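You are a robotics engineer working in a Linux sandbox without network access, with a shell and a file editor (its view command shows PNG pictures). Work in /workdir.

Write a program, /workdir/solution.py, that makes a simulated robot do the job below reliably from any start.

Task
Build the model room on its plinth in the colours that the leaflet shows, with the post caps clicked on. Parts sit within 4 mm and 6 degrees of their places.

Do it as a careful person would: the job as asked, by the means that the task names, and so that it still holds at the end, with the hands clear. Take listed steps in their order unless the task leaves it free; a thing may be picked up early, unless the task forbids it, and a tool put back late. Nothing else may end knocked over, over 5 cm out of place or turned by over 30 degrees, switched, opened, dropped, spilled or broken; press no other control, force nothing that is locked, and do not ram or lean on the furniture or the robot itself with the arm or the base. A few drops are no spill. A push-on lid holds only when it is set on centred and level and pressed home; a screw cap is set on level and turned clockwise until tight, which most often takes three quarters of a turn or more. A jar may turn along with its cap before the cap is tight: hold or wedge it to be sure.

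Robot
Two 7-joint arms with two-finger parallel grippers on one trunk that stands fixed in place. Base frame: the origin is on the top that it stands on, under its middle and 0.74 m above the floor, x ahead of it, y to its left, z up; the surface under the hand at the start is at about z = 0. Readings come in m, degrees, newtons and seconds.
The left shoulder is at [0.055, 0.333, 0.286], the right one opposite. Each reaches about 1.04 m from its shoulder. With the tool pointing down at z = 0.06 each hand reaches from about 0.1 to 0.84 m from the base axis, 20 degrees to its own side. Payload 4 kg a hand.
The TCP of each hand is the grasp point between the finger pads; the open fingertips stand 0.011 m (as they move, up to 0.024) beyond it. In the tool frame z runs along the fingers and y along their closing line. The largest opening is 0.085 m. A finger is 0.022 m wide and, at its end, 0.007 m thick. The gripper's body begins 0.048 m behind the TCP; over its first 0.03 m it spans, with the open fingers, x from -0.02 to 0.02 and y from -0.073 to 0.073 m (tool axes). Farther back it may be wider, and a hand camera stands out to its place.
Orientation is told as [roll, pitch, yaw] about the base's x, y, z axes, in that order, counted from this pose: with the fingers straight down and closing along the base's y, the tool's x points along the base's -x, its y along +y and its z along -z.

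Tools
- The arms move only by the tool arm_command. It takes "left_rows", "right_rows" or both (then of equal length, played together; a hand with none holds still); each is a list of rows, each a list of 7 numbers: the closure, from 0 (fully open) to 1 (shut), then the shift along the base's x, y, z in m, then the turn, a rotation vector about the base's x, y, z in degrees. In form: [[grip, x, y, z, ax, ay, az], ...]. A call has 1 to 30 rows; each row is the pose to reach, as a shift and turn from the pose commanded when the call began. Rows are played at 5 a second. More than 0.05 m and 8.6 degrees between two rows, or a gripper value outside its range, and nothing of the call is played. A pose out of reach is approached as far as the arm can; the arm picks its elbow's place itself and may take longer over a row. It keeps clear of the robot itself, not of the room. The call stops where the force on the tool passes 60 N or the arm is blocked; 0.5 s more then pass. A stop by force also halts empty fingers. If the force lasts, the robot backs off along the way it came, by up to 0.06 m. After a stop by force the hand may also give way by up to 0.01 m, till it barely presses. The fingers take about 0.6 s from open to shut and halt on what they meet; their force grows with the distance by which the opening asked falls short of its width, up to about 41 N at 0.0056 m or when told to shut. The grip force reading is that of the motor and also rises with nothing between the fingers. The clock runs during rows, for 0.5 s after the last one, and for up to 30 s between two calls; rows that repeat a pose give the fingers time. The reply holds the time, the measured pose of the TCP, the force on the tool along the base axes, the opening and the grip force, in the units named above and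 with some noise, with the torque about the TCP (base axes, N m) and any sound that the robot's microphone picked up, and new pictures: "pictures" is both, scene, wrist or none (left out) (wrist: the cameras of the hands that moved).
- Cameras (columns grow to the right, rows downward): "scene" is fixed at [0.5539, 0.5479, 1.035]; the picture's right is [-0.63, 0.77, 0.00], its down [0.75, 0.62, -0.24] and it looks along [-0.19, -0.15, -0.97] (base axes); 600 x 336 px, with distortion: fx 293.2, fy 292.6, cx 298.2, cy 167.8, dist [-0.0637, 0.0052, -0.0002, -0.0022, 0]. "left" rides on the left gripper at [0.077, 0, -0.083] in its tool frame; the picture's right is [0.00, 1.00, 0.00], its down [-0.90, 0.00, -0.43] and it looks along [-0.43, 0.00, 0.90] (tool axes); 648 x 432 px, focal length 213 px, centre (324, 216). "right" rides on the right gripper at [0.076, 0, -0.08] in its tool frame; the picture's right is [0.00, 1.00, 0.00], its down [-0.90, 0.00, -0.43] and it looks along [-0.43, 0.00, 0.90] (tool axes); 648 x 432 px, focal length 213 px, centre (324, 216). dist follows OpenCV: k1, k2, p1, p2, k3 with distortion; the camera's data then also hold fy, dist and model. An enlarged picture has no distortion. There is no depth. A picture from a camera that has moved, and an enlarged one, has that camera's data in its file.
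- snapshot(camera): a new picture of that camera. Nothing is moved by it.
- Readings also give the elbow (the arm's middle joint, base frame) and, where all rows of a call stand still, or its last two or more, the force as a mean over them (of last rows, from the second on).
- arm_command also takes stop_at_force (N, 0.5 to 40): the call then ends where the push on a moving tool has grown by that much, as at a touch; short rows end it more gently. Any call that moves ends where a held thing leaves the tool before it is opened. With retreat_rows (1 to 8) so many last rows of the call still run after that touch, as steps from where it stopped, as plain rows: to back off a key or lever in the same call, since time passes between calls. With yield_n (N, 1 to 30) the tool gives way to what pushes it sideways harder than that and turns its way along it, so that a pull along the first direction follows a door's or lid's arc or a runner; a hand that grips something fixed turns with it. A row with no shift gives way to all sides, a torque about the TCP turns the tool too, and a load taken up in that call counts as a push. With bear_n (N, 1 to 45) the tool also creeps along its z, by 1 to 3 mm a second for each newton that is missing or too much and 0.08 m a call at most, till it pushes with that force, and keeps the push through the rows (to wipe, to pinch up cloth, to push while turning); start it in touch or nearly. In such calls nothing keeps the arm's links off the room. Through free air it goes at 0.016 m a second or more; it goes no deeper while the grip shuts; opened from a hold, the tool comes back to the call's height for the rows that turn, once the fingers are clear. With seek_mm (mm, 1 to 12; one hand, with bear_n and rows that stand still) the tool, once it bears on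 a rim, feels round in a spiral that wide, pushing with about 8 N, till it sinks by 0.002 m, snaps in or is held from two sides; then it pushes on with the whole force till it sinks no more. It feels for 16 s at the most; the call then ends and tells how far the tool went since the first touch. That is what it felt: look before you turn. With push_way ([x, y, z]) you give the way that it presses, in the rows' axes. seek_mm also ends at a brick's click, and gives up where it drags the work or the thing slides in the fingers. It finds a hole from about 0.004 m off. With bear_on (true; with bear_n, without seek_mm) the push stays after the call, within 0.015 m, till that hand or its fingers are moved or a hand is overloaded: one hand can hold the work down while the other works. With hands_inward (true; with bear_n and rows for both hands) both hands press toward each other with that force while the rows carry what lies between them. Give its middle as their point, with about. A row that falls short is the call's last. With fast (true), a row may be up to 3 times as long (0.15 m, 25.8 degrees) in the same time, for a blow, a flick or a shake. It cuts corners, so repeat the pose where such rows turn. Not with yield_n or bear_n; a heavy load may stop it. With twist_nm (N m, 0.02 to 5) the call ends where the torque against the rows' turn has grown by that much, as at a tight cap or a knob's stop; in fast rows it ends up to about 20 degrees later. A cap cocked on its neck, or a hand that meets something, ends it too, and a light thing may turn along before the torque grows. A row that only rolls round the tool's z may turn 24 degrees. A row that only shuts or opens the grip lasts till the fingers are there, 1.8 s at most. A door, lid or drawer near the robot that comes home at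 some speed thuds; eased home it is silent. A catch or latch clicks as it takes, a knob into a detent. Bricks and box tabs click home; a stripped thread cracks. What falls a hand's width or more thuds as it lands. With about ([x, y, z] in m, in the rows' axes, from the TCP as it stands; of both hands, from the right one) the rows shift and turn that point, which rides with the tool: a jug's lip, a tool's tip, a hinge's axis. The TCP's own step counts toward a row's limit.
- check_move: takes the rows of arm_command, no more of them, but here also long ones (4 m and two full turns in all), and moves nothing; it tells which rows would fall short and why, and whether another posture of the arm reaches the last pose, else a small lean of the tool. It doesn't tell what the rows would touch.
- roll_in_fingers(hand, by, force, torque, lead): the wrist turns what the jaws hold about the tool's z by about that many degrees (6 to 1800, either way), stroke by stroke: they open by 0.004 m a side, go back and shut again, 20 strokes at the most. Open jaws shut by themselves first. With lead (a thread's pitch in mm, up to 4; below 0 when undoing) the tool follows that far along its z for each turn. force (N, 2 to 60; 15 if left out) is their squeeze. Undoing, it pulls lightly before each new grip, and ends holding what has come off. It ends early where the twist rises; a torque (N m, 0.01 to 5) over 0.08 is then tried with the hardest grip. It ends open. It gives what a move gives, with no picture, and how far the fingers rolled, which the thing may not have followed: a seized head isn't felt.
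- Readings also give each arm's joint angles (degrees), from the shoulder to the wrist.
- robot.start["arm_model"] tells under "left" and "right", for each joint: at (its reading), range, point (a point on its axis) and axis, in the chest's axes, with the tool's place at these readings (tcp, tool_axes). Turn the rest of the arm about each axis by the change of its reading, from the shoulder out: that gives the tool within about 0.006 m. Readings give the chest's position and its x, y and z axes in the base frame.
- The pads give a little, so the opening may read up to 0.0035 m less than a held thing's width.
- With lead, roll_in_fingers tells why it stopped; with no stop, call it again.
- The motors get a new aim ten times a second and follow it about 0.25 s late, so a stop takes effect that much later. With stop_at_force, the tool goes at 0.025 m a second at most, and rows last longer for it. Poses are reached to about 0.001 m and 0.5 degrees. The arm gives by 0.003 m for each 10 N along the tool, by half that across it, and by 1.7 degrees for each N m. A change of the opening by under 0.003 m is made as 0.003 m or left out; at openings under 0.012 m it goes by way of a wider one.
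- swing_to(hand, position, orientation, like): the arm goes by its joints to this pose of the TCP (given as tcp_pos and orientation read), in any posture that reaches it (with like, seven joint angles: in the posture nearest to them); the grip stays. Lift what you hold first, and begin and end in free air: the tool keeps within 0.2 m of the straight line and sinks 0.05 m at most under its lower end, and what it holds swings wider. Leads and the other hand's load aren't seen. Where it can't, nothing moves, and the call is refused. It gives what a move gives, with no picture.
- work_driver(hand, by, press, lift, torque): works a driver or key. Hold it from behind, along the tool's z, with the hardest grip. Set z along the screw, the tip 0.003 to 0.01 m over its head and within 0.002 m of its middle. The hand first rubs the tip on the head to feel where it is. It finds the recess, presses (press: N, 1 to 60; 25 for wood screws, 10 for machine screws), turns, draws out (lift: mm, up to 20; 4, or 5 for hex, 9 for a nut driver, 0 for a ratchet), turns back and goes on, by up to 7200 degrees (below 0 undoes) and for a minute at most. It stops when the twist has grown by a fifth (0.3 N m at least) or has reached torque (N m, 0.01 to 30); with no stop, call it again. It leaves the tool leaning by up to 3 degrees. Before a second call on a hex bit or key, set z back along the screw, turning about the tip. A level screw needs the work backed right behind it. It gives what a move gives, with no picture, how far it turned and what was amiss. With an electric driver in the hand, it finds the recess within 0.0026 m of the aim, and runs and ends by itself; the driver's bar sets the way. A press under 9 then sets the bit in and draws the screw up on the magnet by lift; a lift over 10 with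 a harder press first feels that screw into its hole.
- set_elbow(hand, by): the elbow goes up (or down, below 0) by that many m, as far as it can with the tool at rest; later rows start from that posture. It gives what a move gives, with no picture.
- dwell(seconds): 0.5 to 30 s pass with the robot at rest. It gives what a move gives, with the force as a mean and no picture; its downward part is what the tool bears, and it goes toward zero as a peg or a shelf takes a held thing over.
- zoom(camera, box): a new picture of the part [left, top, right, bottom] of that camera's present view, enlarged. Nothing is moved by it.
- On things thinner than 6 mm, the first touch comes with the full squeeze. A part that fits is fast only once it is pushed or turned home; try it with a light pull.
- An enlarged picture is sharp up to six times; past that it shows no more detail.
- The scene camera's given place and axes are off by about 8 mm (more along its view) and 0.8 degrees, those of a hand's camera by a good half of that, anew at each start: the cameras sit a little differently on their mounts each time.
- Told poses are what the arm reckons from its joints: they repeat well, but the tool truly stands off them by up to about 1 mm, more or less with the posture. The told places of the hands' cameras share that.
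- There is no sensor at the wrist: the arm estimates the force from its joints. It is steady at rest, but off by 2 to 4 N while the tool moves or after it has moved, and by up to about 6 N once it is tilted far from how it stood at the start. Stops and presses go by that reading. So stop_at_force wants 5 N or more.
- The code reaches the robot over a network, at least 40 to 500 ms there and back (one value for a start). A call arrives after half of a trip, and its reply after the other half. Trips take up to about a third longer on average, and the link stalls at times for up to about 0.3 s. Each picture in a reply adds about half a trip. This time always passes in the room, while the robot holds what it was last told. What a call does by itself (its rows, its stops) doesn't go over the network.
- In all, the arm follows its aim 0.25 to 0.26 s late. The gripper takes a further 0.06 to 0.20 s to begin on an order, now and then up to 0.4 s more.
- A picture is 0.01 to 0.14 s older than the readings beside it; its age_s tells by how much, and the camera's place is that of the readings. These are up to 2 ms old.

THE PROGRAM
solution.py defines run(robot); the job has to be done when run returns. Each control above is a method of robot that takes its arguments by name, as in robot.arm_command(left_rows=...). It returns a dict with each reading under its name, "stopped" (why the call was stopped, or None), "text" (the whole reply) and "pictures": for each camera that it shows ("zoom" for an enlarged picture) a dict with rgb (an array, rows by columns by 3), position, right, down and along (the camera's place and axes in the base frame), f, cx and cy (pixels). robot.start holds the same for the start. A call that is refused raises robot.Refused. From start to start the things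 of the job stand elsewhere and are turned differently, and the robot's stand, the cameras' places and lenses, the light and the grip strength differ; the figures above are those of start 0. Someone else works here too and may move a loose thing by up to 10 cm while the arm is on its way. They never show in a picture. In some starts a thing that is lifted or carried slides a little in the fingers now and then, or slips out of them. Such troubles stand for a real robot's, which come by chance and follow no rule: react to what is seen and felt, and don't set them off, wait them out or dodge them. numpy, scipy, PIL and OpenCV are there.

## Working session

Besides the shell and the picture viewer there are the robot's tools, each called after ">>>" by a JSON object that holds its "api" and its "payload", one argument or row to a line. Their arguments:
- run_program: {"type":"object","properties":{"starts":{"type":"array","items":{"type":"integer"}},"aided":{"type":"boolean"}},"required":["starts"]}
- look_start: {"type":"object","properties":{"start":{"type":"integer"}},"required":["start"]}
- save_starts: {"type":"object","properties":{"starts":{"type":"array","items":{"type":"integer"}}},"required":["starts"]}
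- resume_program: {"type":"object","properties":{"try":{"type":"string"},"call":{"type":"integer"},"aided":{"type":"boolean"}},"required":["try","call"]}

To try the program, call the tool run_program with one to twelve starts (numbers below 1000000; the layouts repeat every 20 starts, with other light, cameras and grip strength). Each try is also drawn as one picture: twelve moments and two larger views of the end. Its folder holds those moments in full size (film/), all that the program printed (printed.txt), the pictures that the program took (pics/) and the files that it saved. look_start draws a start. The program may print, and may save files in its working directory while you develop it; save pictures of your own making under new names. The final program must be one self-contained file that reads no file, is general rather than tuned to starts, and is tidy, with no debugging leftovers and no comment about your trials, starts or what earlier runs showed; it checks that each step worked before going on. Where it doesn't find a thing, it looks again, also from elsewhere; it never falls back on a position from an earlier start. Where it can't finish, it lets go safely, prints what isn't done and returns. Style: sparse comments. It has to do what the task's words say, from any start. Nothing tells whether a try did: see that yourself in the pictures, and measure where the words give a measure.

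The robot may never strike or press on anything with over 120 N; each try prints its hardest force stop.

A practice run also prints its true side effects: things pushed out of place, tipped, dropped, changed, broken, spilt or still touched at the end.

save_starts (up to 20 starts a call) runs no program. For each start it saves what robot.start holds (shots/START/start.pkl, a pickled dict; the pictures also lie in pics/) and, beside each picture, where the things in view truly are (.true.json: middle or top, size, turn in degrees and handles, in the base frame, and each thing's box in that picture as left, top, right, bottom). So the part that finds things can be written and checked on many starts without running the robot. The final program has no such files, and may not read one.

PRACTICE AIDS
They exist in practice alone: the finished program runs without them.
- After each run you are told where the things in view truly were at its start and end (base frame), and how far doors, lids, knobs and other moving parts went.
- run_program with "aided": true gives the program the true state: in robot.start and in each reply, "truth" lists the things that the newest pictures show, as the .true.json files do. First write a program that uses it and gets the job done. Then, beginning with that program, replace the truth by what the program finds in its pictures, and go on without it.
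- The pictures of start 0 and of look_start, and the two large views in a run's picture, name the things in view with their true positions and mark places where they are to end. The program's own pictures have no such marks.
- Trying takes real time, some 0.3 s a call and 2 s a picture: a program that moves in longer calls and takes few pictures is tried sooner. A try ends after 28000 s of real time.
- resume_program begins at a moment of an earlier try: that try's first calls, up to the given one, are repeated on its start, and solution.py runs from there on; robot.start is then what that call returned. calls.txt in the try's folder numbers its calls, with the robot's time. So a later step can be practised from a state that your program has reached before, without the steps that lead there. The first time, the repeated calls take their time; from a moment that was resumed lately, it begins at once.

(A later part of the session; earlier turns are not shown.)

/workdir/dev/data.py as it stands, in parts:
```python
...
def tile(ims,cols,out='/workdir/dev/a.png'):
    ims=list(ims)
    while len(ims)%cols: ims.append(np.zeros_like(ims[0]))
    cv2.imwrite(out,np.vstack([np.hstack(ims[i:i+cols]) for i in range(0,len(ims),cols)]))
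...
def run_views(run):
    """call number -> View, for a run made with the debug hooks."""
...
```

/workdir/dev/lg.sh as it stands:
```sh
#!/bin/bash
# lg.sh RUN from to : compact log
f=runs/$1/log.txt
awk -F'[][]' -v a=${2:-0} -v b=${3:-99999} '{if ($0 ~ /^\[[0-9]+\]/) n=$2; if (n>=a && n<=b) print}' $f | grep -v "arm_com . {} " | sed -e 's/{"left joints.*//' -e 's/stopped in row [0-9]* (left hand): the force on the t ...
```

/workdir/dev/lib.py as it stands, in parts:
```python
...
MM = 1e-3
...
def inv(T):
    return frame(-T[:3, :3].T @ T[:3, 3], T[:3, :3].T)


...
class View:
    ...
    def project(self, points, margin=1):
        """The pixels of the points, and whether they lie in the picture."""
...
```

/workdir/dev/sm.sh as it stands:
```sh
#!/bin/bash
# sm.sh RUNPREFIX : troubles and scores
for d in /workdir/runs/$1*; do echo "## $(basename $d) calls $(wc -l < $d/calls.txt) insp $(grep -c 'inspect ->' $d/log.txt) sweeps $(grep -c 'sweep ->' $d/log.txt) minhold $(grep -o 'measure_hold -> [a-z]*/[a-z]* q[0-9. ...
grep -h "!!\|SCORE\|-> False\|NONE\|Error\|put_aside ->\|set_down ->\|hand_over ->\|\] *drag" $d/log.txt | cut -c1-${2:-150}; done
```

>>> {"api": "run_program", "payload": {
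  "starts": [16,1,10,11,19,2],
  "aided": true
}}

```text
start 16: the program ran to its end; ended at 1263 s after 701 calls; force stops 0; side effects: tinter collar was pushed out of place; picture: runs/022_start16/film.png
truly, at the start (base frame, m): model plinth middle [0.29, 0.358, 0.011], turned -177.0 degrees; grooved post middle [0.28, 0.536, 0.085], turned 90.0 degrees; grooved post middle [0.28, 0.59, 0.085], turned 90.0 degrees; grooved post middle [0.28, 0.644, 0.085], turned 90.0 degrees; green dado panel middle [0.396, 0.062, 0.029], turned 86.0 degrees; blue dado panel middle [0.44, 0.059, 0.029], turned 86.0 degrees; dado rail middle [0.395, 0.59, 0.015], turned 90.0 degrees; dado rail middle [0.48, 0.616, 0.006], turned 97.0 degrees; yellow window wall middle [0.265, 0.07, 0.042], turned 86.0 degrees; pink clock wall middle [0.353, 0.065, 0.042], turned 86.0 degrees; post cap middle [0.366, 0.479, 0.01], turned 9.0 degrees; post cap middle [0.338, 0.556, 0.017], turned 94.0 degrees; post cap middle [0.47, 0.506, 0.013], turned 4.0 degrees; post rack middle [0.355, 0.59, 0.014], turned 90.0 degrees; grey window wall middle [0.309, 0.068, 0.042], turned 86.0 degrees; wall panel rack middle [0.353, 0.065, 0.01], turned 86.0 degrees
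truly, at the end (base frame, m): model plinth middle [0.337, 0.336, 0.011], turned -179.0 degrees; grooved post middle [0.411, 0.265, 0.08], turned 91.0 degrees; grooved post middle [0.407, 0.409, 0.08], turned 2.0 degrees; grooved post middle [0.267, 0.262, 0.08], turned 1.0 degrees; green dado panel middle [0.339, 0.263, 0.043], turned -178.0 degrees; blue dado panel middle [0.41, 0.337, 0.043], turned 91.0 degrees; dado rail middle [0.41, 0.338, 0.071], turned -88.0 degrees; dado rail middle [0.339, 0.264, 0.071], turned -178.0 degrees; yellow window wall middle [0.34, 0.263, 0.112], turned -178.0 degrees; pink clock wall middle [0.409, 0.337, 0.112], turned -88.0 degrees; post cap middle [0.129, 0.205, 0.012], turned -116.0 degrees; post cap middle [0.411, 0.265, 0.157], turned 96.0 degrees; post cap middle [0.241, 0.607, 0.012], turned -154.0 degrees; dose collar middle [0.266, 0.262, 0.155], turned 76.0 degrees; plunger knob middle [0.227, -0.18, 0.013], turned 90.0 degrees; barrel cap middle [0.16, -0.22, 0.009], turned 90.0 degrees
yellow window wall: the part slipped out of the fingers
post cap 2: the cap does not go home
post cap 2: the cap does not go home
post cap 2: the left hand did not get where it was sent
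post cap 2: the hand has no room to take the cap
post cap 3: the hand has no room to take the cap
post cap 3: the hand has no room to take the cap
post cap 3: the hand has no room to take the cap
post cap 3: the hand has no room to take the cap
post cap 3: the hand has no room to take the cap
post cap 3: the hand has no room to take the cap
post cap 3: the hand has no room to take the cap
post cap 3: the hand has no room to take the cap
post cap 3: the hand has no room to take the cap
Not done: post 1, post cap 3

start 1: the program ran to its end; ended at 1078 s after 547 calls; force stops 0; side effects: none; picture: runs/022_start1/film.png
truly, at the start (base frame, m): model plinth middle [0.246, 0.408, 0.011], turned -180.0 degrees; grooved post middle [0.17, 0.214, 0.085], turned -90.0 degrees; grooved post middle [0.17, 0.16, 0.085], turned -90.0 degrees; grooved post middle [0.17, 0.106, 0.085], turned -90.0 degrees; green dado panel middle [0.031, 0.638, 0.029], turned -86.0 degrees; blue dado panel middle [-0.013, 0.635, 0.029], turned -86.0 degrees; dado rail middle [0.055, 0.16, 0.015], turned -90.0 degrees; dado rail middle [0.01, 0.16, 0.015], turned -90.0 degrees; yellow window wall middle [0.162, 0.647, 0.042], turned -86.0 degrees; pink clock wall middle [0.074, 0.641, 0.042], turned -86.0 degrees; post cap middle [0.11, 0.216, 0.017], turned -90.0 degrees; teal t-shirt middle [0.383, 0.6, 0.032], its own corners (two of the hem, then the upper outer ends) [[0.304, 0.595, 0.001], [0.376, 0.604, 0.001], [0.432, 0.501, 0.001], [0.328, 0.676, 0.001]], the middle of its top edge [0.467, 0.577, 0.005], 20% lying open; folded teal t-shirt middle [0.33, 0.025, 0.031], turned -89.0 degrees; folded teal t-shirt middle [0.34, 0.029, 0.01], turned -91.0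 degrees; leaflet middle [0.647, 0.355, 0.133], turned -92.0 degrees; roller sleeve middle [0.325, -0.175, 0.051], turned -90.0 degrees
truly, at the end (base frame, m): model plinth middle [0.351, 0.379, 0.011], turned 179.0 degrees; grooved post middle [0.278, 0.307, 0.08], turned -1.0 degrees; grooved post middle [0.422, 0.306, 0.08], turned -90.0 degrees; grooved post middle [0.423, 0.45, 0.08], turned -91.0 degrees; green dado panel middle [0.35, 0.307, 0.043], turned 179.0 degrees; blue dado panel middle [0.423, 0.378, 0.043], turned 89.0 degrees; dado rail middle [0.423, 0.378, 0.071], turned -91.0 degrees; dado rail middle [0.35, 0.307, 0.071], turned -1.0 degrees; yellow window wall middle [0.35, 0.307, 0.112], turned 179.0 degrees; pink clock wall middle [0.422, 0.378, 0.112], turned -91.0 degrees; post cap middle [0.423, 0.45, 0.157], turned -75.0 degrees; post cap middle [0.422, 0.306, 0.157], turned -161.0 degrees; post cap middle [0.278, 0.307, 0.157], turned -121.0 degrees; roller frame middle [0.362, -0.39, 0.093], turned 0.0 degrees; roller sleeve middle [0.325, -0.175, 0.051], turned -90.0 degrees; flanged roller hub middle [0.305, -0.29, 0.009], turned -90.0 degrees
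right dado rail: the fingers did not close on the rail
right dado rail: the fingers did not close on the rail
The model room is built.

start 10: the program ran to its end; ended at 493 s after 194 calls; force stops 0; side effects: none; picture: runs/022_start10/film.png
truly, at the start (base frame, m): model plinth middle [0.394, -0.337, 0.011], turned -18.0 degrees; grooved post middle [0.38, -0.164, 0.085], turned 90.0 degrees; grooved post middle [0.38, -0.11, 0.085], turned 90.0 degrees; grooved post middle [0.38, -0.056, 0.085], turned 90.0 degrees; green dado panel middle [0.514, -0.578, 0.029], turned 101.0 degrees; blue dado panel middle [0.557, -0.57, 0.029], turned 101.0 degrees; dado rail middle [0.495, -0.11, 0.015], turned 90.0 degrees; dado rail middle [0.54, -0.11, 0.015], turned 90.0 degrees; yellow window wall middle [0.385, -0.602, 0.042], turned 101.0 degrees; pink clock wall middle [0.471, -0.586, 0.042], turned 101.0 degrees; post cap middle [0.422, -0.169, 0.017], turned 162.0 degrees; post cap middle [0.455, -0.113, 0.017], turned -31.0 degrees; post cap middle [0.425, -0.054, 0.017], turned -50.0 degrees; grey window wall middle [0.428, -0.594, 0.042], turned 101.0 degrees; wall panel rack middle [0.471, -0.586, 0.01], turned 101.0 degrees; post rack middle [0.455, -0.11, 0.014], turned 90.0 degrees
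truly, at the end (base frame, m): model plinth middle [0.394, -0.337, 0.011], turned -18.0 degrees; grooved post middle [0.303, -0.384, 0.08], turned -18.0 degrees; grooved post middle [0.347, -0.246, 0.08], turned 72.0 degrees; grooved post middle [0.484, -0.291, 0.08], turned 72.0 degrees; green dado panel middle [0.514, -0.578, 0.029], turned 101.0 degrees; blue dado panel middle [0.557, -0.57, 0.029], turned 101.0 degrees; dado rail middle [0.495, -0.11, 0.015], turned 90.0 degrees; dado rail middle [0.54, -0.11, 0.015], turned 90.0 degrees; yellow window wall middle [0.385, -0.602, 0.042], turned 101.0 degrees; pink clock wall middle [0.471, -0.586, 0.042], turned 101.0 degrees; post cap middle [0.422, -0.169, 0.017], turned 162.0 degrees; post cap middle [0.455, -0.113, 0.017], turned -31.0 degrees; post cap middle [0.425, -0.054, 0.017], turned -50.0 degrees; roller cage middle [0.315, 0.27, 0.024], turned 90.0 degrees; roller sleeve middle [0.225, 0.225, 0.051], turned 90.0 degrees; grey window wall middle [0.428, -0.594, 0.042], turned 101.0 degrees
blue dado panel: the hand has no room to take the dado
blue dado panel: the hand has no room to take the dado
blue dado panel: the hand has no room to take the dado
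blue dado panel: the hand has no room to take the dado
blue dado panel: the hand has no room to take the dado
blue dado panel: the hand has no room to take the dado
blue dado panel: the hand has no room to take the dado
blue dado panel: the hand has no room to take the dado
blue dado panel: the hand has no room to take the dado
Not done: blue dado panel, green dado panel, left dado rail, right dado rail, pink clock wall, yellow window wall, post cap 1, post cap 2, post cap 3

start 11: the program ran to its end; ended at 975 s after 521 calls; force stops 0; side effects: none; picture: runs/022_start11/film.png
truly, at the start (base frame, m): model plinth middle [0.396, 0.329, 0.011], turned -79.0 degrees; grooved post middle [0.28, 0.536, 0.085], turned 90.0 degrees; grooved post middle [0.28, 0.59, 0.085], turned 90.0 degrees; grooved post middle [0.28, 0.644, 0.085], turned 90.0 degrees; green dado panel middle [0.377, 0.072, 0.029], turned 86.0 degrees; blue dado panel middle [0.421, 0.069, 0.029], turned 86.0 degrees; dado rail middle [0.395, 0.59, 0.015], turned 90.0 degrees; dado rail middle [0.478, 0.523, 0.006], turned -94.0 degrees; yellow window wall middle [0.245, 0.081, 0.042], turned 86.0 degrees; pink clock wall middle [0.333, 0.075, 0.042], turned 86.0 degrees; post cap middle [0.237, 0.554, 0.011], turned 82.0 degrees; post cap middle [0.316, 0.593, 0.017], turned 90.0 degrees; post cap middle [0.35, 0.549, 0.017], turned 145.0 degrees; post rack middle [0.355, 0.59, 0.014], turned 90.0 degrees; grey window wall middle [0.289, 0.078, 0.042], turned 86.0 degrees; wall panel rack middle [0.333, 0.075, 0.01], turned 86.0 degrees
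truly, at the end (base frame, m): model plinth middle [0.396, 0.329, 0.011], turned -79.0 degrees; grooved post middle [0.454, 0.413, 0.08], turned 11.0 degrees; grooved post middle [0.481, 0.271, 0.08], turned 11.0 degrees; grooved post middle [0.312, 0.386, 0.08], turned -79.0 degrees; green dado panel middle [0.467, 0.342, 0.043], turned 101.0 degrees; blue dado panel middle [0.383, 0.4, 0.043], turned -169.0 degrees; dado rail middle [0.467, 0.342, 0.071], turned -79.0 degrees; dado rail middle [0.383, 0.4, 0.071], turned -169.0 degrees; yellow window wall middle [0.468, 0.342, 0.112], turned 101.0 degrees; pink clock wall middle [0.384, 0.4, 0.112], turned -169.0 degrees; post cap middle [0.312, 0.386, 0.157], turned -47.0 degrees; post cap middle [0.481, 0.271, 0.157], turned -51.0 degrees; post cap middle [0.454, 0.413, 0.157], turned 162.0 degrees; dose collar middle [0.23, -0.255, 0.007], turned 90.0 degrees; plunger knob middle [0.227, -0.18, 0.013], turned 90.0 degrees; grey window wall middle [0.289, 0.078, 0.042], turned 86.0 degrees
Not done: post 2, right dado rail

start 19: the program ran to its end; ended at 1194 s after 608 calls; force stops 1, the hardest at 60 N; side effects: tinter collar was pushed out of place; picture: runs/022_start19/film.png
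truly, at the start (base frame, m): model plinth middle [0.317, 0.354, 0.011], turned -83.0 degrees; grooved post middle [0.287, 0.544, 0.085], turned 85.0 degrees; grooved post middle [0.292, 0.598, 0.085], turned 85.0 degrees; grooved post middle [0.297, 0.651, 0.085], turned 85.0 degrees; green dado panel middle [0.382, 0.115, 0.029], turned 93.0 degrees; blue dado panel middle [0.426, 0.117, 0.029], turned 93.0 degrees; dado rail middle [0.407, 0.587, 0.015], turned 85.0 degrees; dado rail middle [0.467, 0.673, 0.014], turned 77.0 degrees; yellow window wall middle [0.25, 0.108, 0.042], turned 93.0 degrees; pink clock wall middle [0.338, 0.113, 0.042], turned 93.0 degrees; post cap middle [0.371, 0.582, 0.017], turned 98.0 degrees; post cap middle [0.24, 0.546, 0.009], turned 117.0 degrees; post cap middle [0.362, 0.52, 0.017], turned 54.0 degrees; grey window wall middle [0.294, 0.11, 0.042], turned 93.0 degrees; wall panel rack middle [0.338, 0.113, 0.01], turned 93.0 degrees; post rack middle [0.367, 0.591, 0.014], turned 85.0 degrees
truly, at the end (base frame, m): model plinth middle [0.335, 0.36, 0.011], turned -82.0 degrees; grooved post middle [0.397, 0.442, 0.08], turned -82.0 degrees; grooved post middle [0.416, 0.299, 0.08], turned -82.0 degrees; grooved post middle [0.254, 0.422, 0.08], turned -82.0 degrees; green dado panel middle [0.406, 0.37, 0.043], turned -82.0 degrees; blue dado panel middle [0.325, 0.432, 0.043], turned 8.0 degrees; dado rail middle [0.406, 0.37, 0.071], turned -82.0 degrees; dado rail middle [0.325, 0.432, 0.071], turned 8.0 degrees; yellow window wall middle [0.406, 0.371, 0.112], turned -83.0 degrees; pink clock wall middle [0.326, 0.432, 0.112], turned -172.0 degrees; post cap middle [0.416, 0.299, 0.157], turned -119.0 degrees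; post cap middle [0.397, 0.442, 0.157], turned -131.0 degrees; post cap middle [0.361, 0.52, 0.017], turned 54.0 degrees; dose collar middle [0.253, 0.422, 0.155], turned -82.0 degrees; grey window wall middle [0.294, 0.111, 0.042], turned 93.0 degrees; plunger knob middle [0.227, -0.18, 0.013], turned 90.0 degrees
blue dado panel: the hand has no room to put the dado in
Not done: post 2

start 2: the program ran to its end; ended at 982 s after 495 calls; force stops 0; side effects: none; picture: runs/022_start2/film.png
truly, at the start (base frame, m): model plinth middle [0.367, 0.347, 0.011], turned 12.0 degrees; grooved post middle [0.28, 0.536, 0.085], turned 90.0 degrees; grooved post middle [0.28, 0.59, 0.085], turned 90.0 degrees; grooved post middle [0.28, 0.644, 0.085], turned 90.0 degrees; green dado panel middle [0.414, 0.063, 0.029], turned 84.0 degrees; blue dado panel middle [0.457, 0.058, 0.029], turned 84.0 degrees; dado rail middle [0.395, 0.59, 0.015], turned 90.0 degrees; dado rail middle [0.485, 0.57, 0.006], turned 81.0 degrees; yellow window wall middle [0.282, 0.077, 0.042], turned 84.0 degrees; pink clock wall middle [0.37, 0.068, 0.042], turned 84.0 degrees; post cap middle [0.357, 0.519, 0.017], turned -91.0 degrees; post cap middle [0.34, 0.59, 0.017], turned 90.0 degrees; post cap middle [0.458, 0.684, 0.009], turned 87.0 degrees; grey window wall middle [0.326, 0.072, 0.042], turned 84.0 degrees; wall panel rack middle [0.37, 0.068, 0.01], turned 84.0 degrees; post rack middle [0.355, 0.59, 0.014], turned 90.0 degrees
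truly, at the end (base frame, m): model plinth middle [0.385, 0.344, 0.011], turned 12.0 degrees; grooved post middle [0.3, 0.4, 0.08], turned -78.0 degrees; grooved post middle [0.329, 0.259, 0.08], turned 12.0 degrees; grooved post middle [0.441, 0.429, 0.08], turned 102.0 degrees; green dado panel middle [0.371, 0.415, 0.043], turned -168.0 degrees; blue dado panel middle [0.315, 0.33, 0.043], turned 102.0 degrees; dado rail middle [0.315, 0.33, 0.071], turned 102.0 degrees; dado rail middle [0.371, 0.415, 0.071], turned 12.0 degrees; yellow window wall middle [0.371, 0.415, 0.112], turned -168.0 degrees; pink clock wall middle [0.315, 0.33, 0.112], turned -78.0 degrees; post cap middle [0.329, 0.259, 0.157], turned 41.0 degrees; post cap middle [0.3, 0.4, 0.157], turned 101.0 degrees; post cap middle [0.441, 0.429, 0.157], turned 39.0 degrees; dose collar middle [0.23, -0.255, 0.007], turned 90.0 degrees; plunger knob middle [0.227, -0.18, 0.013], turned 90.0 degrees; grey window wall middle [0.326, 0.073, 0.042], turned 84.0 degrees
The model room is built.
```

```bash
cd /workdir; cp solution.py dev/sol_022.py; ls -l --time-style=full-iso runs/022*/{solution.py,log.txt} | awk '{print $7,$9}'; dev/sm.sh 022 130 | uniq -f 2
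```

```text
14:13:01.881853124 runs/022_start1/log.txt
13:41:07.013902372 runs/022_start1/solution.py
13:54:19.551849809 runs/022_start10/log.txt
13:41:02.426178250 runs/022_start10/solution.py
14:08:12.520788224 runs/022_start11/log.txt
13:41:36.529837443 runs/022_start11/solution.py
14:15:48.335335578 runs/022_start16/log.txt
13:41:33.274354055 runs/022_start16/solution.py
14:14:29.361856814 runs/022_start19/log.txt
13:41:08.086571539 runs/022_start19/solution.py
14:07:52.848911954 runs/022_start2/log.txt
13:41:06.394629059 runs/022_start2/solution.py
## 022_start1 calls 547 insp 18 sweeps 1 minhold cap/1.01 rail0.69 dado1.13 wall1.07 post0.74 
[26] drag (318.4,385.4,46.0) pitch0 by(108.8,-34.1,0.0)
[292]   !! pick Trouble('the fingers did not close on the rail')
[545] check -> SCORE t=1074 0.4/0 1.3/0 1.3/0 0.3/0 0.3/0 0.3/0 0.3/0 1.0/0 0.3/0 0.6/0 1.4/0 1.4/0
## 022_start10 calls 194 insp 12 sweeps 1 minhold post0.75 
[122]  !! do Trouble('the hand has no room to take the dado')
[192] check -> SCORE t=489 0.8/0 0.8/0 0.8/0 344.9/0 324.8/0 271.6/0 185.7/0 315.7/0 342.2/0 175.9/0 195.5/0 281.9/0
## 022_start11 calls 521 insp 13 sweeps 2 minhold cap/0.98 rail0.58 dado1.11 wall1.09 post0.65 
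[224]  hand_over -> w0.028 0.012
[519]  find_in_place -> NONE seat(481.1,271.0,85.0) true(481,271,85)y11t0
[519]  find_in_place -> NONE seat(467.8,341.8,71.0) true(467,342,71)y-79t0
[519] check -> SCORE t=971 1.1/0 1.2/0 0.4/0 0.8/0 0.8/0 0.8/0 0.8/0 1.8/0 1.5/0 1.2/0 1.3/0 0.7/0
## 022_start16 calls 701 insp 31 sweeps 1 minhold cap/0.95 rail0.82 dado1.13 wall1.06 post0.80 
[26] drag (355.5,321.4,46.0) pitch0 by(50.7,-28.2,0.0)
[272]  hand_over -> w0.0281 0.0121
[359]  !! do Dropped('the part slipped out of the fingers')
[459]  set_down -> w0.0324 0.052
[488]  !! do Trouble('the cap does not go home')
[528]   !! inspect Trouble('the left hand did not get where it was sent')
[563]  !! do Trouble('the hand has no room to take the cap')
[699]  find_in_place -> NONE seat(410.8,265.3,84.9) true(411,265,85)y91t0
[699] check -> SCORE t=1259 0.8/0 1.1/0 0.8/0 1.0/0 1.3/0 1.3/0 0.7/0 0.3/0 2.0/0 0.9/0 144.8/0 144.3/0
## 022_start19 calls 608 insp 14 sweeps 2 minhold cap/1.03 rail0.67 dado1.00 wall0.92 post0.70 
[26] drag (384.0,385.5,46.0) pitch0 by(27.1,12.8,0.0)
[151]  slide_in -> False tcp(351.5,435.6,202.7) seat(350.9,436.0,83.7) (0,) true(328,432,166)y8t3
[163]  slide_in -> False tcp(355.5,436.3,203.1) seat(355.0,436.1,89.7) (0,) true(330,432,167)y8t2
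[175]  slide_in -> False tcp(356.8,435.9,200.2) seat(356.2,435.6,87.9) (0,) true(331,432,164)y8t5
[186]  slide_in -> False tcp(359.3,438.2,203.2) seat(358.5,437.9,85.2) (0.024,) true(330,434,170)y8t1
[187]  !! do Trouble('the hand has no room to put the dado in')
[197]  hand_over -> w0.02 0.006
[328]  slide_in -> False tcp(323.9,431.9,171.2) seat(324.0,431.9,90.5) (0,) true(324,432,152)y8t2
[606]  find_in_place -> NONE seat(415.6,299.2,84.9) true(416,299,85)y-82t0
[606] check -> SCORE t=1189 1.0/0 0.4/0 0.8/0 0.7/0 0.3/0 0.7/0 0.3/0 1.2/0 1.0/0 1.1/0 0.7/0 144.8/0
## 022_start2 calls 495 insp 12 sweeps 1 minhold cap/1.04 rail0.66 dado1.10 wall1.07 post0.73 
[26] drag (439.3,331.4,46.0) pitch0 by(17.6,-3.9,0.0)
[266]  hand_over -> w0.028 0.012
[493] check -> SCORE t=977 0.7/0 0.7/0 0.7/0 1.1/0 1.1/0 1.1/0 1.1/180 1.1/0 1.1/0 0.8/0 0.8/0 0.8/0
```

```bash
cd /workdir && dev/lg.sh 022_start19 440 608 170 | grep -v "pegs\|measure_hold"; grep "sweep" runs/022_start19/log.txt | cut -c1-700; grep -n "60\|force" runs/022_start19/log.txt | grep ">" | grep -v "\->" | cut -c1-200
```

```text
[441]  pick -> w0.006
[461]  slide_in -> True tcp(406.1,371.6,142.0) seat(405.6,371.0,145.9) (0,) true(406,371,112)y-83t0
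[469]  find_in_place -> off(-0.6,-0.1,0.5)t0.1 seat(405.4,370.3,111.9) true(406,371,112)y-83t0
[469] do =========== post cap 1 t=943 cpu=87
[475]  inspect -> 
       cap/gol q0.97 s0.74 n144 (239.6,545.7,7.9)y0.0t0.0 true(240,546,9)y117t0
[475]  pick cap/gol q0.97 s0.74 n144 (239.6,545.7,7.9)y0.0t0.0 true(240,546,9)y117t0 grip(0,0,17) pitch0 cost0.5 open40
[481]  pick -> w0.0236
[492]  set_on -> True tcp(397.2,442.3,174.8) seat(396.1,441.8,174.5) () true(397,442,158)y-130t1
[500]  find_in_place -> off(-0.1,0.3,1.2)t0.4 seat(395.5,441.7,156.3) true(396,442,158)y-131t0
[505]    > arm l  (395.8,441.9,188.4) F (-0.9,-0.3,13.0) w 0.0  snap
[506]  press_home -> -0.4 clicks1 true(396,442,157)y-130t0
[506] do =========== post cap 2 t=1012 cpu=91
[512]  inspect -> 
       cap/gol q1.06 s0.87 n168 (360.4,519.6,15.0)y-0.1t0.0 true(361,520,17)y54t0
       cap/gol q1.06 s0.85 n144 (369.6,582.1,15.0)y-0.0t0.0 true(370,582,17)y98t0
[512]  pick cap/gol q1.06 s0.85 n144 (369.6,582.1,15.0)y-0.0t0.0 true(370,582,17)y98t0 grip(0,0,19) pitch0 cost0.9 open40
[518]  pick -> w0.0236
[529]  set_on -> True tcp(416.2,299.3,174.8) seat(415.8,299.6,175.6) () true(416,300,158)y-119t1
[537]  find_in_place -> off(-0.4,0.1,0.9)t0.8 seat(415.4,299.2,156.4) true(416,299,158)y-119t0
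[544]    > arm l  (415.9,299.5,188.2) F (-1.5,0.0,23.6) w 0.0  snap
[545]  press_home -> -0.7 clicks1 true(416,299,157)y-119t0
[545] do =========== post cap 3 t=1081 cpu=94
[551]  inspect -> 
       cap/gol q1.05 s0.79 n156 (230.5,-254.9,8.9)y-0.1t4.5 true(416,299,157)y-119t0
[551]  pick cap/gol q1.05 s0.79 n156 (230.5,-254.9,8.9)y-0.1t4.5 true(416,299,157)y-119t0 grip(-2,0,17) pitch5 cost0.6 open40
[557]  pick -> w0.024
[571]  set_on -> True tcp(253.7,422.3,175.3) seat(252.8,422.1,173.9) () true(396,442,157)y-130t0
[580]  find_in_place -> off(0.3,-0.7,0.9)t0.8 seat(253.2,422.4,156.5) true(396,442,157)y-130t0
[589]    > arm l  (255.5,423.1,185.7) F (-0.1,-0.7,2.5) w 0.0 the force on the tool passed its limit at 60 N (the readings are from  
[590]  press_home -> -3.3 clicks0 true(398,442,157)y-131t1
[600]  press_home -> -3.8 clicks0 true(397,442,157)y-131t0
[600] check ===========
[606]  find_in_place -> off(0.2,0.2,0.3)t0.3 seat(395.9,441.9,84.9) true(397,442,85)y-82t0
[606]  find_in_place -> NONE seat(415.6,299.2,84.9) true(416,299,85)y-82t0
[606]  find_in_place -> off(-0.2,-0.3,-0.5)t0.4 seat(253.3,422.2,84.9) true(254,422,85)y-82t0
[606]  find_in_place -> off(-0.7,0.0,0.2)t0.6 seat(324.6,432.1,42.9) true(325,432,43)y8t0
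[606]  find_in_place -> off(0.0,0.6,0.7)t0.4 seat(405.7,370.6,42.9) true(406,370,43)y-82t0
[606]  find_in_place -> off(-0.2,1.0,0.3)t0.5 seat(324.6,432.1,70.9) true(325,432,71)y8t0
[606]  find_in_place -> off(-0.2,0.5,0.1)t0.8 seat(405.7,370.6,70.9) true(406,370,71)y-82t0
[606]  find_in_place -> off(0.2,2.1,-0.2)t0.6 seat(324.6,432.1,111.9) true(326,432,112)y-172t0
[606]  find_in_place -> off(-0.7,-0.1,0.6)t0.1 seat(405.7,370.6,111.9) true(406,371,112)y-83t0
[606]  find_in_place -> off(-0.0,0.6,-0.1)t0.5 seat(395.9,441.9,156.4) true(397,442,157)y-131t0
[606]  find_in_place -> off(0.0,-0.1,-0.2)t0.8 seat(415.6,299.2,156.4) true(416,299,157)y-119t0
[606]  find_in_place -> off(0.1,-0.4,1.0)t0.7 seat(253.3,422.2,156.4) true(397,442,157)y-131t0
[606] check -> SCORE t=1189 1.0/0 0.4/0 0.8/0 0.7/0 0.3/0 0.7/0 0.3/0 1.2/0 1.0/0 1.1/0 0.7/0 144.8/0
[26]  sweep -> cap/go0.99(371,582) rail/wh0.98(406,587) post/wh0.98(287,544) rail/wh0.98(466,673) cap/go0.95(240,546) cap/go0.95(362,519) wall/ye0.92(248,107) wall/pi0.89(337,113) dado/gr0.88(380,115) dado/bl0.87(427,117) cap/go0.72(240,-133) post/wh0.60(300,652) post/wh0.53(298,597) cap/go0.35(186,742) post/wh0.35(149,718) rail/wh0.34(189,-102) cap/go0.32(86,-130) wall/gr0.31(294,116) post/wh0.30(133,738) dado/gr0.29(92,-115) post/wh0.27(117,750) post/wh0.26(153,674)
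[263]  sweep -> rail/wh1.01(466,674) cap/go0.99(371,582) cap/go0.97(240,546) cap/go0.95(362,520) wall/pi0.93(338,114) dado/gr0.92(379,115) rail/wh0.89(406,587) wall/ye0.72(249,109) cap/go0.45(186,742) rail/wh0.43(57,-145) rail/wh0.42(160,725) cap/go0.40(84,-131) cap/go0.40(172,856) rail/wh0.38(126,734) rail/wh0.29(165,714) cap/go0.27(265,152)
195:[589]    > arm l  (255.5,423.1,185.7) F (-0.1,-0.7,2.5) w 0.0 the force on the tool passed its limit at 60 N (the readings are from  
```

```bash
cd /workdir && dev/lg.sh 022_start16 405 580 150 | grep -v "pegs\|measure_hold"; grep "sweep" runs/022_start16/log.txt | cut -c1-700
```

```text
[405]  inspect -> 
[411]  inspect -> 
       cap/gol q1.38 s0.90 n182 (366.2,478.3,9.8)y179.1t143.0 true(366,479,10)y9t144
       cap/gol q1.12 s0.89 n144 (337.7,555.6,16.3)y-0.0t0.0 true(338,556,17)y94t0
[411]  pick cap/gol q1.12 s0.89 n144 (337.7,555.6,16.3)y-0.0t0.0 true(338,556,17)y94t0 grip(0,0,17) pitch0 cost0.5 open40
[416]  pick -> w0.0239
[427]  set_on -> True tcp(410.8,265.2,177.3) seat(409.8,265.2,177.5) () true(413,265,158)y96t1
[435]  find_in_place -> off(-0.1,0.0,1.3)t0.6 seat(410.7,265.5,156.4) true(411,265,158)y96t0
[441]    > arm l  (411.2,265.3,188.9) F (-2.3,-0.5,16.0) w 0.0  snap
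[442]  press_home -> -0.0 clicks1 true(411,265,157)y96t0
[442] do =========== post cap 2 t=798 cpu=80
[448]  inspect -> 
       cap/gol q1.35 s0.87 n182 (366.2,478.5,9.4)y-179.0t144.7 true(366,479,10)y9t144
[448]  pick cap/gol q1.35 s0.87 n182 (366.2,478.5,9.4)y-179.0t144.7 true(366,479,10)y9t144 grip(-23,0,-13) pitch115 cost4.5 open32
[453]  pick -> w0.0236
[454]  set_down 
[459]  set_down -> w0.0324 0.052
[465]  inspect -> 
       cap/gol q1.00 s0.77 n156 (302.1,353.2,35.1)y-0.1t0.0 true(303,353,31)y117t180
[465]  pick cap/gol q1.00 s0.77 n156 (302.1,353.2,35.1)y-0.1t0.0 true(303,353,31)y117t180 grip(-3,0,16) pitch10 cost0.5 open40
[470]  pick -> w0.0239
[477]  set_on -> True tcp(271.1,261.8,184.6) seat(270.8,261.8,173.2) () true(268,262,165)y59t179
[485]  find_in_place -> off(-1.5,-0.1,12.2)t0.2 seat(266.6,261.9,156.6) true(268,262,165)y59t180
[488]  press_home -> 7.9 clicks0 true(268,262,165)y59t180
[488]  !! do Trouble('the cap does not go home')
[490] do =========== post cap 2 t=894 cpu=92
[496]  inspect -> 
[503]  inspect -> 
       cap/gol q1.06 s0.86 n168 (468.7,506.2,11.0)y0.7t26.3 true(469,506,12)y5t26
[503]  pick cap/gol q1.06 s0.86 n168 (468.7,506.2,11.0)y0.7t26.3 true(469,506,12)y5t26 grip(2,0,19) pitch5 cost1.0 open40
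[508]  pick -> w0.0236
[514]  set_on -> True tcp(266.7,258.0,198.8) seat(266.4,258.2,174.4) () true(267,261,182)y111t0
[522]  find_in_place -> off(-0.7,-0.3,12.3)t0.2 seat(266.7,261.7,156.4) true(268,262,165)y59t180
[525]  press_home -> 24.7 clicks0 true(269,262,165)y59t179
[525]  !! do Trouble('the cap does not go home')
[527] do =========== post cap 2 t=957 cpu=95
[528]   !! inspect Trouble('the left hand did not get where it was sent')
[530]  > arm l  (269.0,261.0,235.0) F (-1.5,1.4,-0.7) w 0.0209  thud, thud
[530] do =========== post cap 2 t=961 cpu=95
[536]  inspect -> 
[543]  inspect -> 
[551]  inspect -> 
[557]  inspect -> 
[563]  inspect -> 
       cap/gol q1.06 s0.82 n197 (241.3,606.0,11.6)y23.9t88.8 true(241,607,12)y-154t90
[563]  !! do Trouble('the hand has no room to take the cap')
[565] do =========== post cap 2 t=1033 cpu=100
[574]  inspect -> 
       cap/gol q1.05 s0.80 n144 (230.0,-254.9,9.1)y-0.0t0.0 true(129,205,12)y-116t90
[574]  pick cap/gol q1.05 s0.80 n144 (230.0,-254.9,9.1)y-0.0t0.0 true(129,205,12)y-116t90 grip(0,0,17) pitch0 cost0.5 open40
[580]  pick -> w0.0232
[26]  sweep -> cap/go1.13(469,506) cap/go1.10(337,556) rail/wh1.03(395,590) post/wh1.03(280,536) wall/pi1.03(352,65) wall/ye1.00(264,70) post/wh0.96(280,644) dado/gr0.91(396,62) rail/wh0.90(482,615) cap/go0.90(367,479) dado/bl0.88(440,59) post/wh0.60(287,590) cap/go0.55(79,-124) rail/wh0.43(193,-99) rail/wh0.43(127,734) post/wh0.40(157,715) dado/gr0.37(44,-125) wall/ye0.37(220,791) cap/go0.35(186,742) cap/go0.34(144,838) cap/go0.33(169,847) cap/go0.32(273,685) cap/go0.32(245,-9) wall/ye0.28(181,833) post/wh0.28(141,771) post/wh0.26(122,751)
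```

```bash
cd /workdir && grep -n "(23[01].[0-9],-25" -B3 runs/022_start19/log.txt runs/022_start16/log.txt | cut -c17-150 | head -30;  dev/lg.sh 022_start19 130 275 170 | grep -v "pegs"; ls runs/022_start19/o055*
```

```text
/log.txt-183-[545]  press_home -> -0.7 clicks1 true(416,299,157)y-119t0
/log.txt-184-[545] do =========== post cap 3 t=1081 cpu=94
/log.txt-185-[551]  inspect -> 
/log.txt:186:       cap/gol q1.05 s0.79 n156 (230.5,-254.9,8.9)y-0.1t4.5 true(416,299,157)y-119t0
/log.txt:187:[551]  pick cap/gol q1.05 s0.79 n156 (230.5,-254.9,8.9)y-0.1t4.5 true(416,299,157)y-119t0 grip(-2,0,17) pitch5 cost0.6 op

/log.txt-187-[563]  !! do Trouble('the hand has no room to take the cap')
/log.txt-188-[565] do =========== post cap 2 t=1033 cpu=100
/log.txt-189-[574]  inspect -> 
/log.txt:190:       cap/gol q1.05 s0.80 n144 (230.0,-254.9,9.1)y-0.0t0.0 true(129,205,12)y-116t90
/log.txt:191:[574]  pick cap/gol q1.05 s0.80 n144 (230.0,-254.9,9.1)y-0.0t0.0 true(129,205,12)y-116t90 grip(0,0,17) pitch0 cost0.5 ope
[134]  inspect -> 
       dado/gre q1.01 s0.89 n118 (380.1,115.2,28.0)y-86.9t3.5 true(382,115,29)y93t0
       wall/pin q0.88 s0.68 n347 (337.3,112.8,41.4)y-87.0t0.0 true(338,113,42)y93t0
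       dado/blu q0.94 s0.78 n275 (425.1,117.1,28.6)y93.0t0.0 true(426,117,29)y93t0
       dado/gre q0.63 s0.48 n176 (387.5,116.7,54.9)y-86.5t16.6 true(382,115,29)y93t0
[134]  pick dado/blu q0.94 s0.78 n275 (425.1,117.1,28.6)y93.0t0.0 true(426,117,29)y93t0 grip(-25,0,35) pitch0 cost7.0 open22
[140]  pick -> w0.006
[144]  measure_hold -> dado/blu q1.10 s0.92 n81 (323.0,431.3,210.4)y-171.9t0.4 true(324,431,214)y8t0 hold(-26.6,0.5,39.4)(-0.2,-0.4,-0.0)
[147]  measure_hold -> dado/blu q1.11 s0.93 n82 (322.1,432.1,186.7)y-172.2t0.2 true(324,432,192)y8t0 hold(-27.8,0.7,40.8)(-0.2,-0.1,-0.1)
[151]  slide_in -> False tcp(351.5,435.6,202.7) seat(350.9,436.0,83.7) (0,) true(328,432,166)y8t3
[155]  measure_hold -> dado/blu q1.17 s0.95 n112 (323.4,432.1,208.2)y-172.4t4.2 true(327,432,218)y8t2 hold(-27.7,0.1,45.9)(-0.3,4.1,0.1)
[158]  measure_hold -> dado/blu q1.15 s0.94 n108 (322.1,431.8,185.9)y-172.1t0.8 true(327,432,198)y8t2 hold(-28.6,-0.2,48.5)(-0.3,3.5,0.1)
[163]  slide_in -> False tcp(355.5,436.3,203.1) seat(355.0,436.1,89.7) (0,) true(330,432,167)y8t2
[167]  measure_hold -> dado/blu q1.14 s0.92 n116 (325.2,432.4,213.6)y-172.1t2.9 true(329,432,225)y8t2 hold(-27.5,-0.1,48.9)(-0.3,6.4,0.1)
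[170]  measure_hold -> dado/blu q1.16 s0.94 n112 (324.2,431.9,190.2)y-172.1t0.4 true(329,432,200)y8t1 hold(-27.9,-0.1,48.1)(-0.3,6.0,-0.0)
[175]  slide_in -> False tcp(356.8,435.9,200.2) seat(356.2,435.6,87.9) (0,) true(331,432,164)y8t5
[179]  measure_hold -> dado/blu q1.14 s0.91 n104 (326.5,432.0,212.4)y-172.1t7.2 true(330,432,222)y8t5 hold(-25.0,-0.4,49.1)(-0.3,13.2,0.1)
[182]  measure_hold -> dado/blu q1.14 s0.92 n119 (323.7,431.6,189.0)y-172.2t0.6 true(329,432,198)y8t2 hold(-25.4,0.2,48.8)(-0.2,12.4,0.1)
[186]  slide_in -> False tcp(359.3,438.2,203.2) seat(358.5,437.9,85.2) (0.024,) true(330,434,170)y8t1
[187]  !! do Trouble('the hand has no room to put the dado in')
[188] do =========== blue dado panel t=422 cpu=50
[188]  hand_over 
[192]   measure_hold -> dado/blu q1.00 s0.83 n57 (379.1,153.7,279.8)y-90.0t0.2 true(379,158,289)y90t1 hold(-24.4,-0.2,48.1)(-0.2,12.6,0.2)
[197]  hand_over -> w0.02 0.006
[197]  take_back 
[198]   pick (379.3,153.2,279.4) true(379,157,289)y90t1 grip(0,0,20) pitch0 cost1.2 open22
[203]   pick -> w0.006
[204]  take_back -> w0.006 0.026
[210]  measure_hold -> dado/blu q1.07 s0.89 n76 (323.1,432.7,206.8)y-172.3t1.5 true(324,432,215)y8t1 hold(-0.3,0.0,27.9)(-0.1,1.4,-0.1)
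[213]  measure_hold -> dado/blu q1.08 s0.90 n80 (323.7,432.2,188.8)y-172.4t0.2 true(325,432,197)y8t0 hold(-0.9,0.2,28.2)(-0.1,1.4,0.1)
[223]  slide_in -> True tcp(325.1,432.8,95.0) seat(325.5,432.4,71.0) (0.024,) true(325,432,75)y8t0
[231]  find_in_place -> off(-0.6,-0.3,-0.1)t1.6 seat(324.1,432.0,42.8) true(324,432,43)y8t0
[237]  press_home -> -0.6 clicks0 true(324,432,43)y8t0
[237] do =========== green dado panel t=512 cpu=53
[243]  inspect -> 
       wall/pin q1.00 s0.76 n379 (337.6,112.9,42.7)y-87.0t0.0 true(338,113,42)y93t0
[249]  inspect -> 
[263]  sweep -> rail/wh1.01(466,674) cap/go0.99(371,582) cap/go0.97(240,546) cap/go0.95(362,520) wall/pi0.93(338,114) dado/gr0.92(379,115) rail/wh0.89(406,587) wall/ye0.7
[269]  inspect -> 
       wall/pin q0.92 s0.66 n212 (337.5,112.7,42.5)y-87.0t0.0 true(338,113,42)y93t0
       dado/gre q1.11 s0.90 n186 (381.2,114.9,28.4)y-87.0t0.0 true(382,115,29)y93t0
[269]  pick dado/gre q1.11 s0.90 n186 (381.2,114.9,28.4)y-87.0t0.0 true(382,115,29)y93t0 grip(0,0,35) pitch0 cost3.9 open14
[274]  pick -> w0.006
runs/022_start19/o0551_insp.jpg
```

```bash
cd /workdir && awk -F'[][]' '$2>=545 && $2<=553' runs/022_start19/moves.txt | cut -c1-100; grep -c . runs/022_start19/log.txt; grep "sweep" runs/022_start19/log.txt | wc -c; grep -n "set_up\|find_plinth" runs/022_start19/log.txt | cut -c1-150;  dev/lg.sh 022_start19 350 441 170 | grep -A4 "inspect"
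```

```text
[545] arm l  (414.4,299.4,212.3) F (-0.5,-0.3,0.1) w 0.0  
[546] arm l  (230.6,-254.8,205.2) F (-0.6,0.2,-0.4) w 0.0  
[548] arm l  (230.2,-255.0,205.3) F (-0.7,-0.3,0.1) w 0.0  
[550] arm l  (230.0,-254.4,204.7) F (-1.3,-0.7,0.5) w 0.0  
[552] arm l  (229.9,-253.9,204.3) F (-1.0,-0.3,0.5) w 0.04  
[553] arm l  (230.3,-254.2,51.3) F (-1.3,0.7,-0.4) w 0.04  
211
818
2:[26] set_up -> left plinth(316.1,353.5,-0.0)y-82.7 true(317,354,0)y-83t0 cam(1.9,0.9,-0.4)(0.08,0.08,-0.17)
4:[31] find_plinth 
5:[33] find_plinth -> (334.1,360.5,0.1) true(334,360,0)y-82t0
[360]  inspect -> 
       cap/gol q1.07 s0.86 n152 (360.9,519.3,14.9)y0.0t0.0 true(362,520,17)y54t0
       cap/gol q1.04 s0.82 n156 (370.1,581.8,15.2)y0.0t0.0 true(371,582,17)y98t0
       rail/whi q1.01 s0.83 n351 (405.6,586.8,14.6)y-95.6t0.0 true(406,587,15)y84t0
[360]  pick rail/whi q1.01 s0.83 n351 (405.6,586.8,14.6)y-95.6t0.0 true(406,587,15)y84t0 grip(-15,0,19) pitch0 cost0.9 open28
--
[399]  inspect -> 
       wall/yel q0.86 s0.66 n464 (249.5,108.3,41.7)y93.1t0.0 true(250,108,42)y93t0
       wall/pin q0.95 s0.73 n389 (337.4,112.8,43.0)y-87.0t0.0 true(338,113,42)y93t0
[399]  pick wall/pin q0.95 s0.73 n389 (337.4,112.8,43.0)y-87.0t0.0 true(338,113,42)y93t0 grip(0,0,28) pitch0 cost0.6 open22
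[404]  pick -> w0.006
--
[436]  inspect -> 
       wall/yel q0.90 s0.69 n413 (249.6,108.4,43.9)y92.9t0.0 true(250,108,42)y93t0
[436]  pick wall/yel q0.90 s0.69 n413 (249.6,108.4,43.9)y92.9t0.0 true(250,108,42)y93t0 grip(0,0,28) pitch0 cost0.6 open22
[441]  pick -> w0.006
```

View /workdir/runs/022_start19/o0551_insp.jpg

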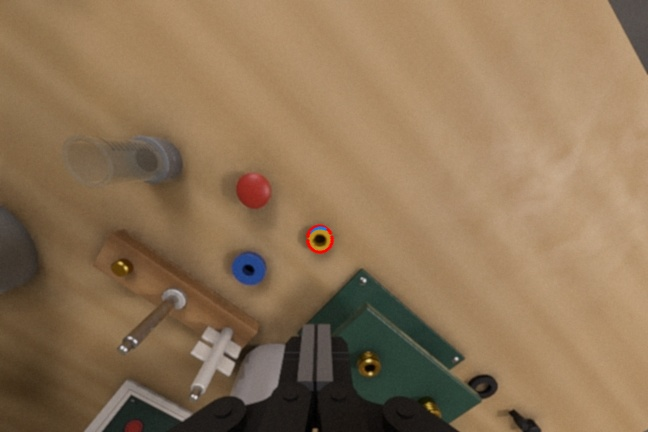

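```bash
cd /workdir/dev
cat > t25.py <<'E'
from data import *
def crop(v,p,r=.02,S=120):
    c,ok=v.project(p); s=v.f[0]*r/np.linalg.norm((inv(v.pose)@np.r_[p,1])[2])
    M=np.array([[S/2/s,0,S/2-c[0]*S/2/s],[0,S/2/s,S/2-c[1]*S/2/s]])
    return cv2.warpAffine(v.rgb[...,::-1],M,(S,S),flags=cv2.INTER_CUBIC)
if __name__=='__main__':
  ims=[]
  for run,n,p in [('022_start19',551,(230.5,-254.9,8)),('022_start16',574,(230,-255,8)),('022_start16',465,(303,353,31)),('022_start16',411,(366,479,10)),('022_start16',411,(338,556,17)),('022_start16',503,(469,506,12)),('022_start16',563,(241,607,12)),('022_start19',475,(240,546,9)),('022_start19',512,(361,520,17)),('022_start16',485,(268,262,165)),('022_start16',435,(411,265,158)),('022_start19',580,(253,422,158))]:
    V=run_views(run); ns=[k for k in sorted(V) if k<=n][-3:]; nx=[k for k in sorted(V) if k>n][0]
    ims+=[crop(V[k],np.array(p)*MM) for k in ns+[nx]]
  tile(ims,12)
E
python3 t25.py; ls ../runs/022_start10/plan*; dev=1; ../dev/lg.sh 2>/dev/null; cd ..; dev/lg.sh 022_start10 115 125
```

```text
../runs/022_start10/plan122.pkl
../runs/022_start10/plan130.pkl
../runs/022_start10/plan138.pkl
../runs/022_start10/plan146.pkl
../runs/022_start10/plan154.pkl
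../runs/022_start10/plan162.pkl
../runs/022_start10/plan170.pkl
../runs/022_start10/plan178.pkl
../runs/022_start10/plan186.pkl
[116]  find_in_place -> off(0.1,0.1,0.2)t0.0 seat(302.7,-383.6,84.7) true(303,-384,85)y-18t0
[116]  measure_pegs -> (-72.1,71.9) (71.9,71.7) (-72.0,-72.1)
[116] do =========== blue dado panel t=288 cpu=39
[122]  inspect -> 
       dado/gre q1.08 s0.93 n143 (513.2,-577.9,28.5)y-79.4t2.8 true(514,-578,29)y101t0
       dado/blu q1.02 s0.83 n252 (557.3,-569.8,28.4)y-79.4t0.0 true(557,-570,29)y101t0
       wall/pin q0.97 s0.72 n346 (470.8,-586.0,41.4)y-79.3t0.0 true(471,-586,42)y101t0
       dado/gre q0.68 s0.55 n268 (519.7,-576.0,60.4)y-79.3t22.6 true(514,-578,29)y101t0
[122]  !! do Trouble('the hand has no room to take the dado')
[124] do =========== blue dado panel t=311 cpu=46
```

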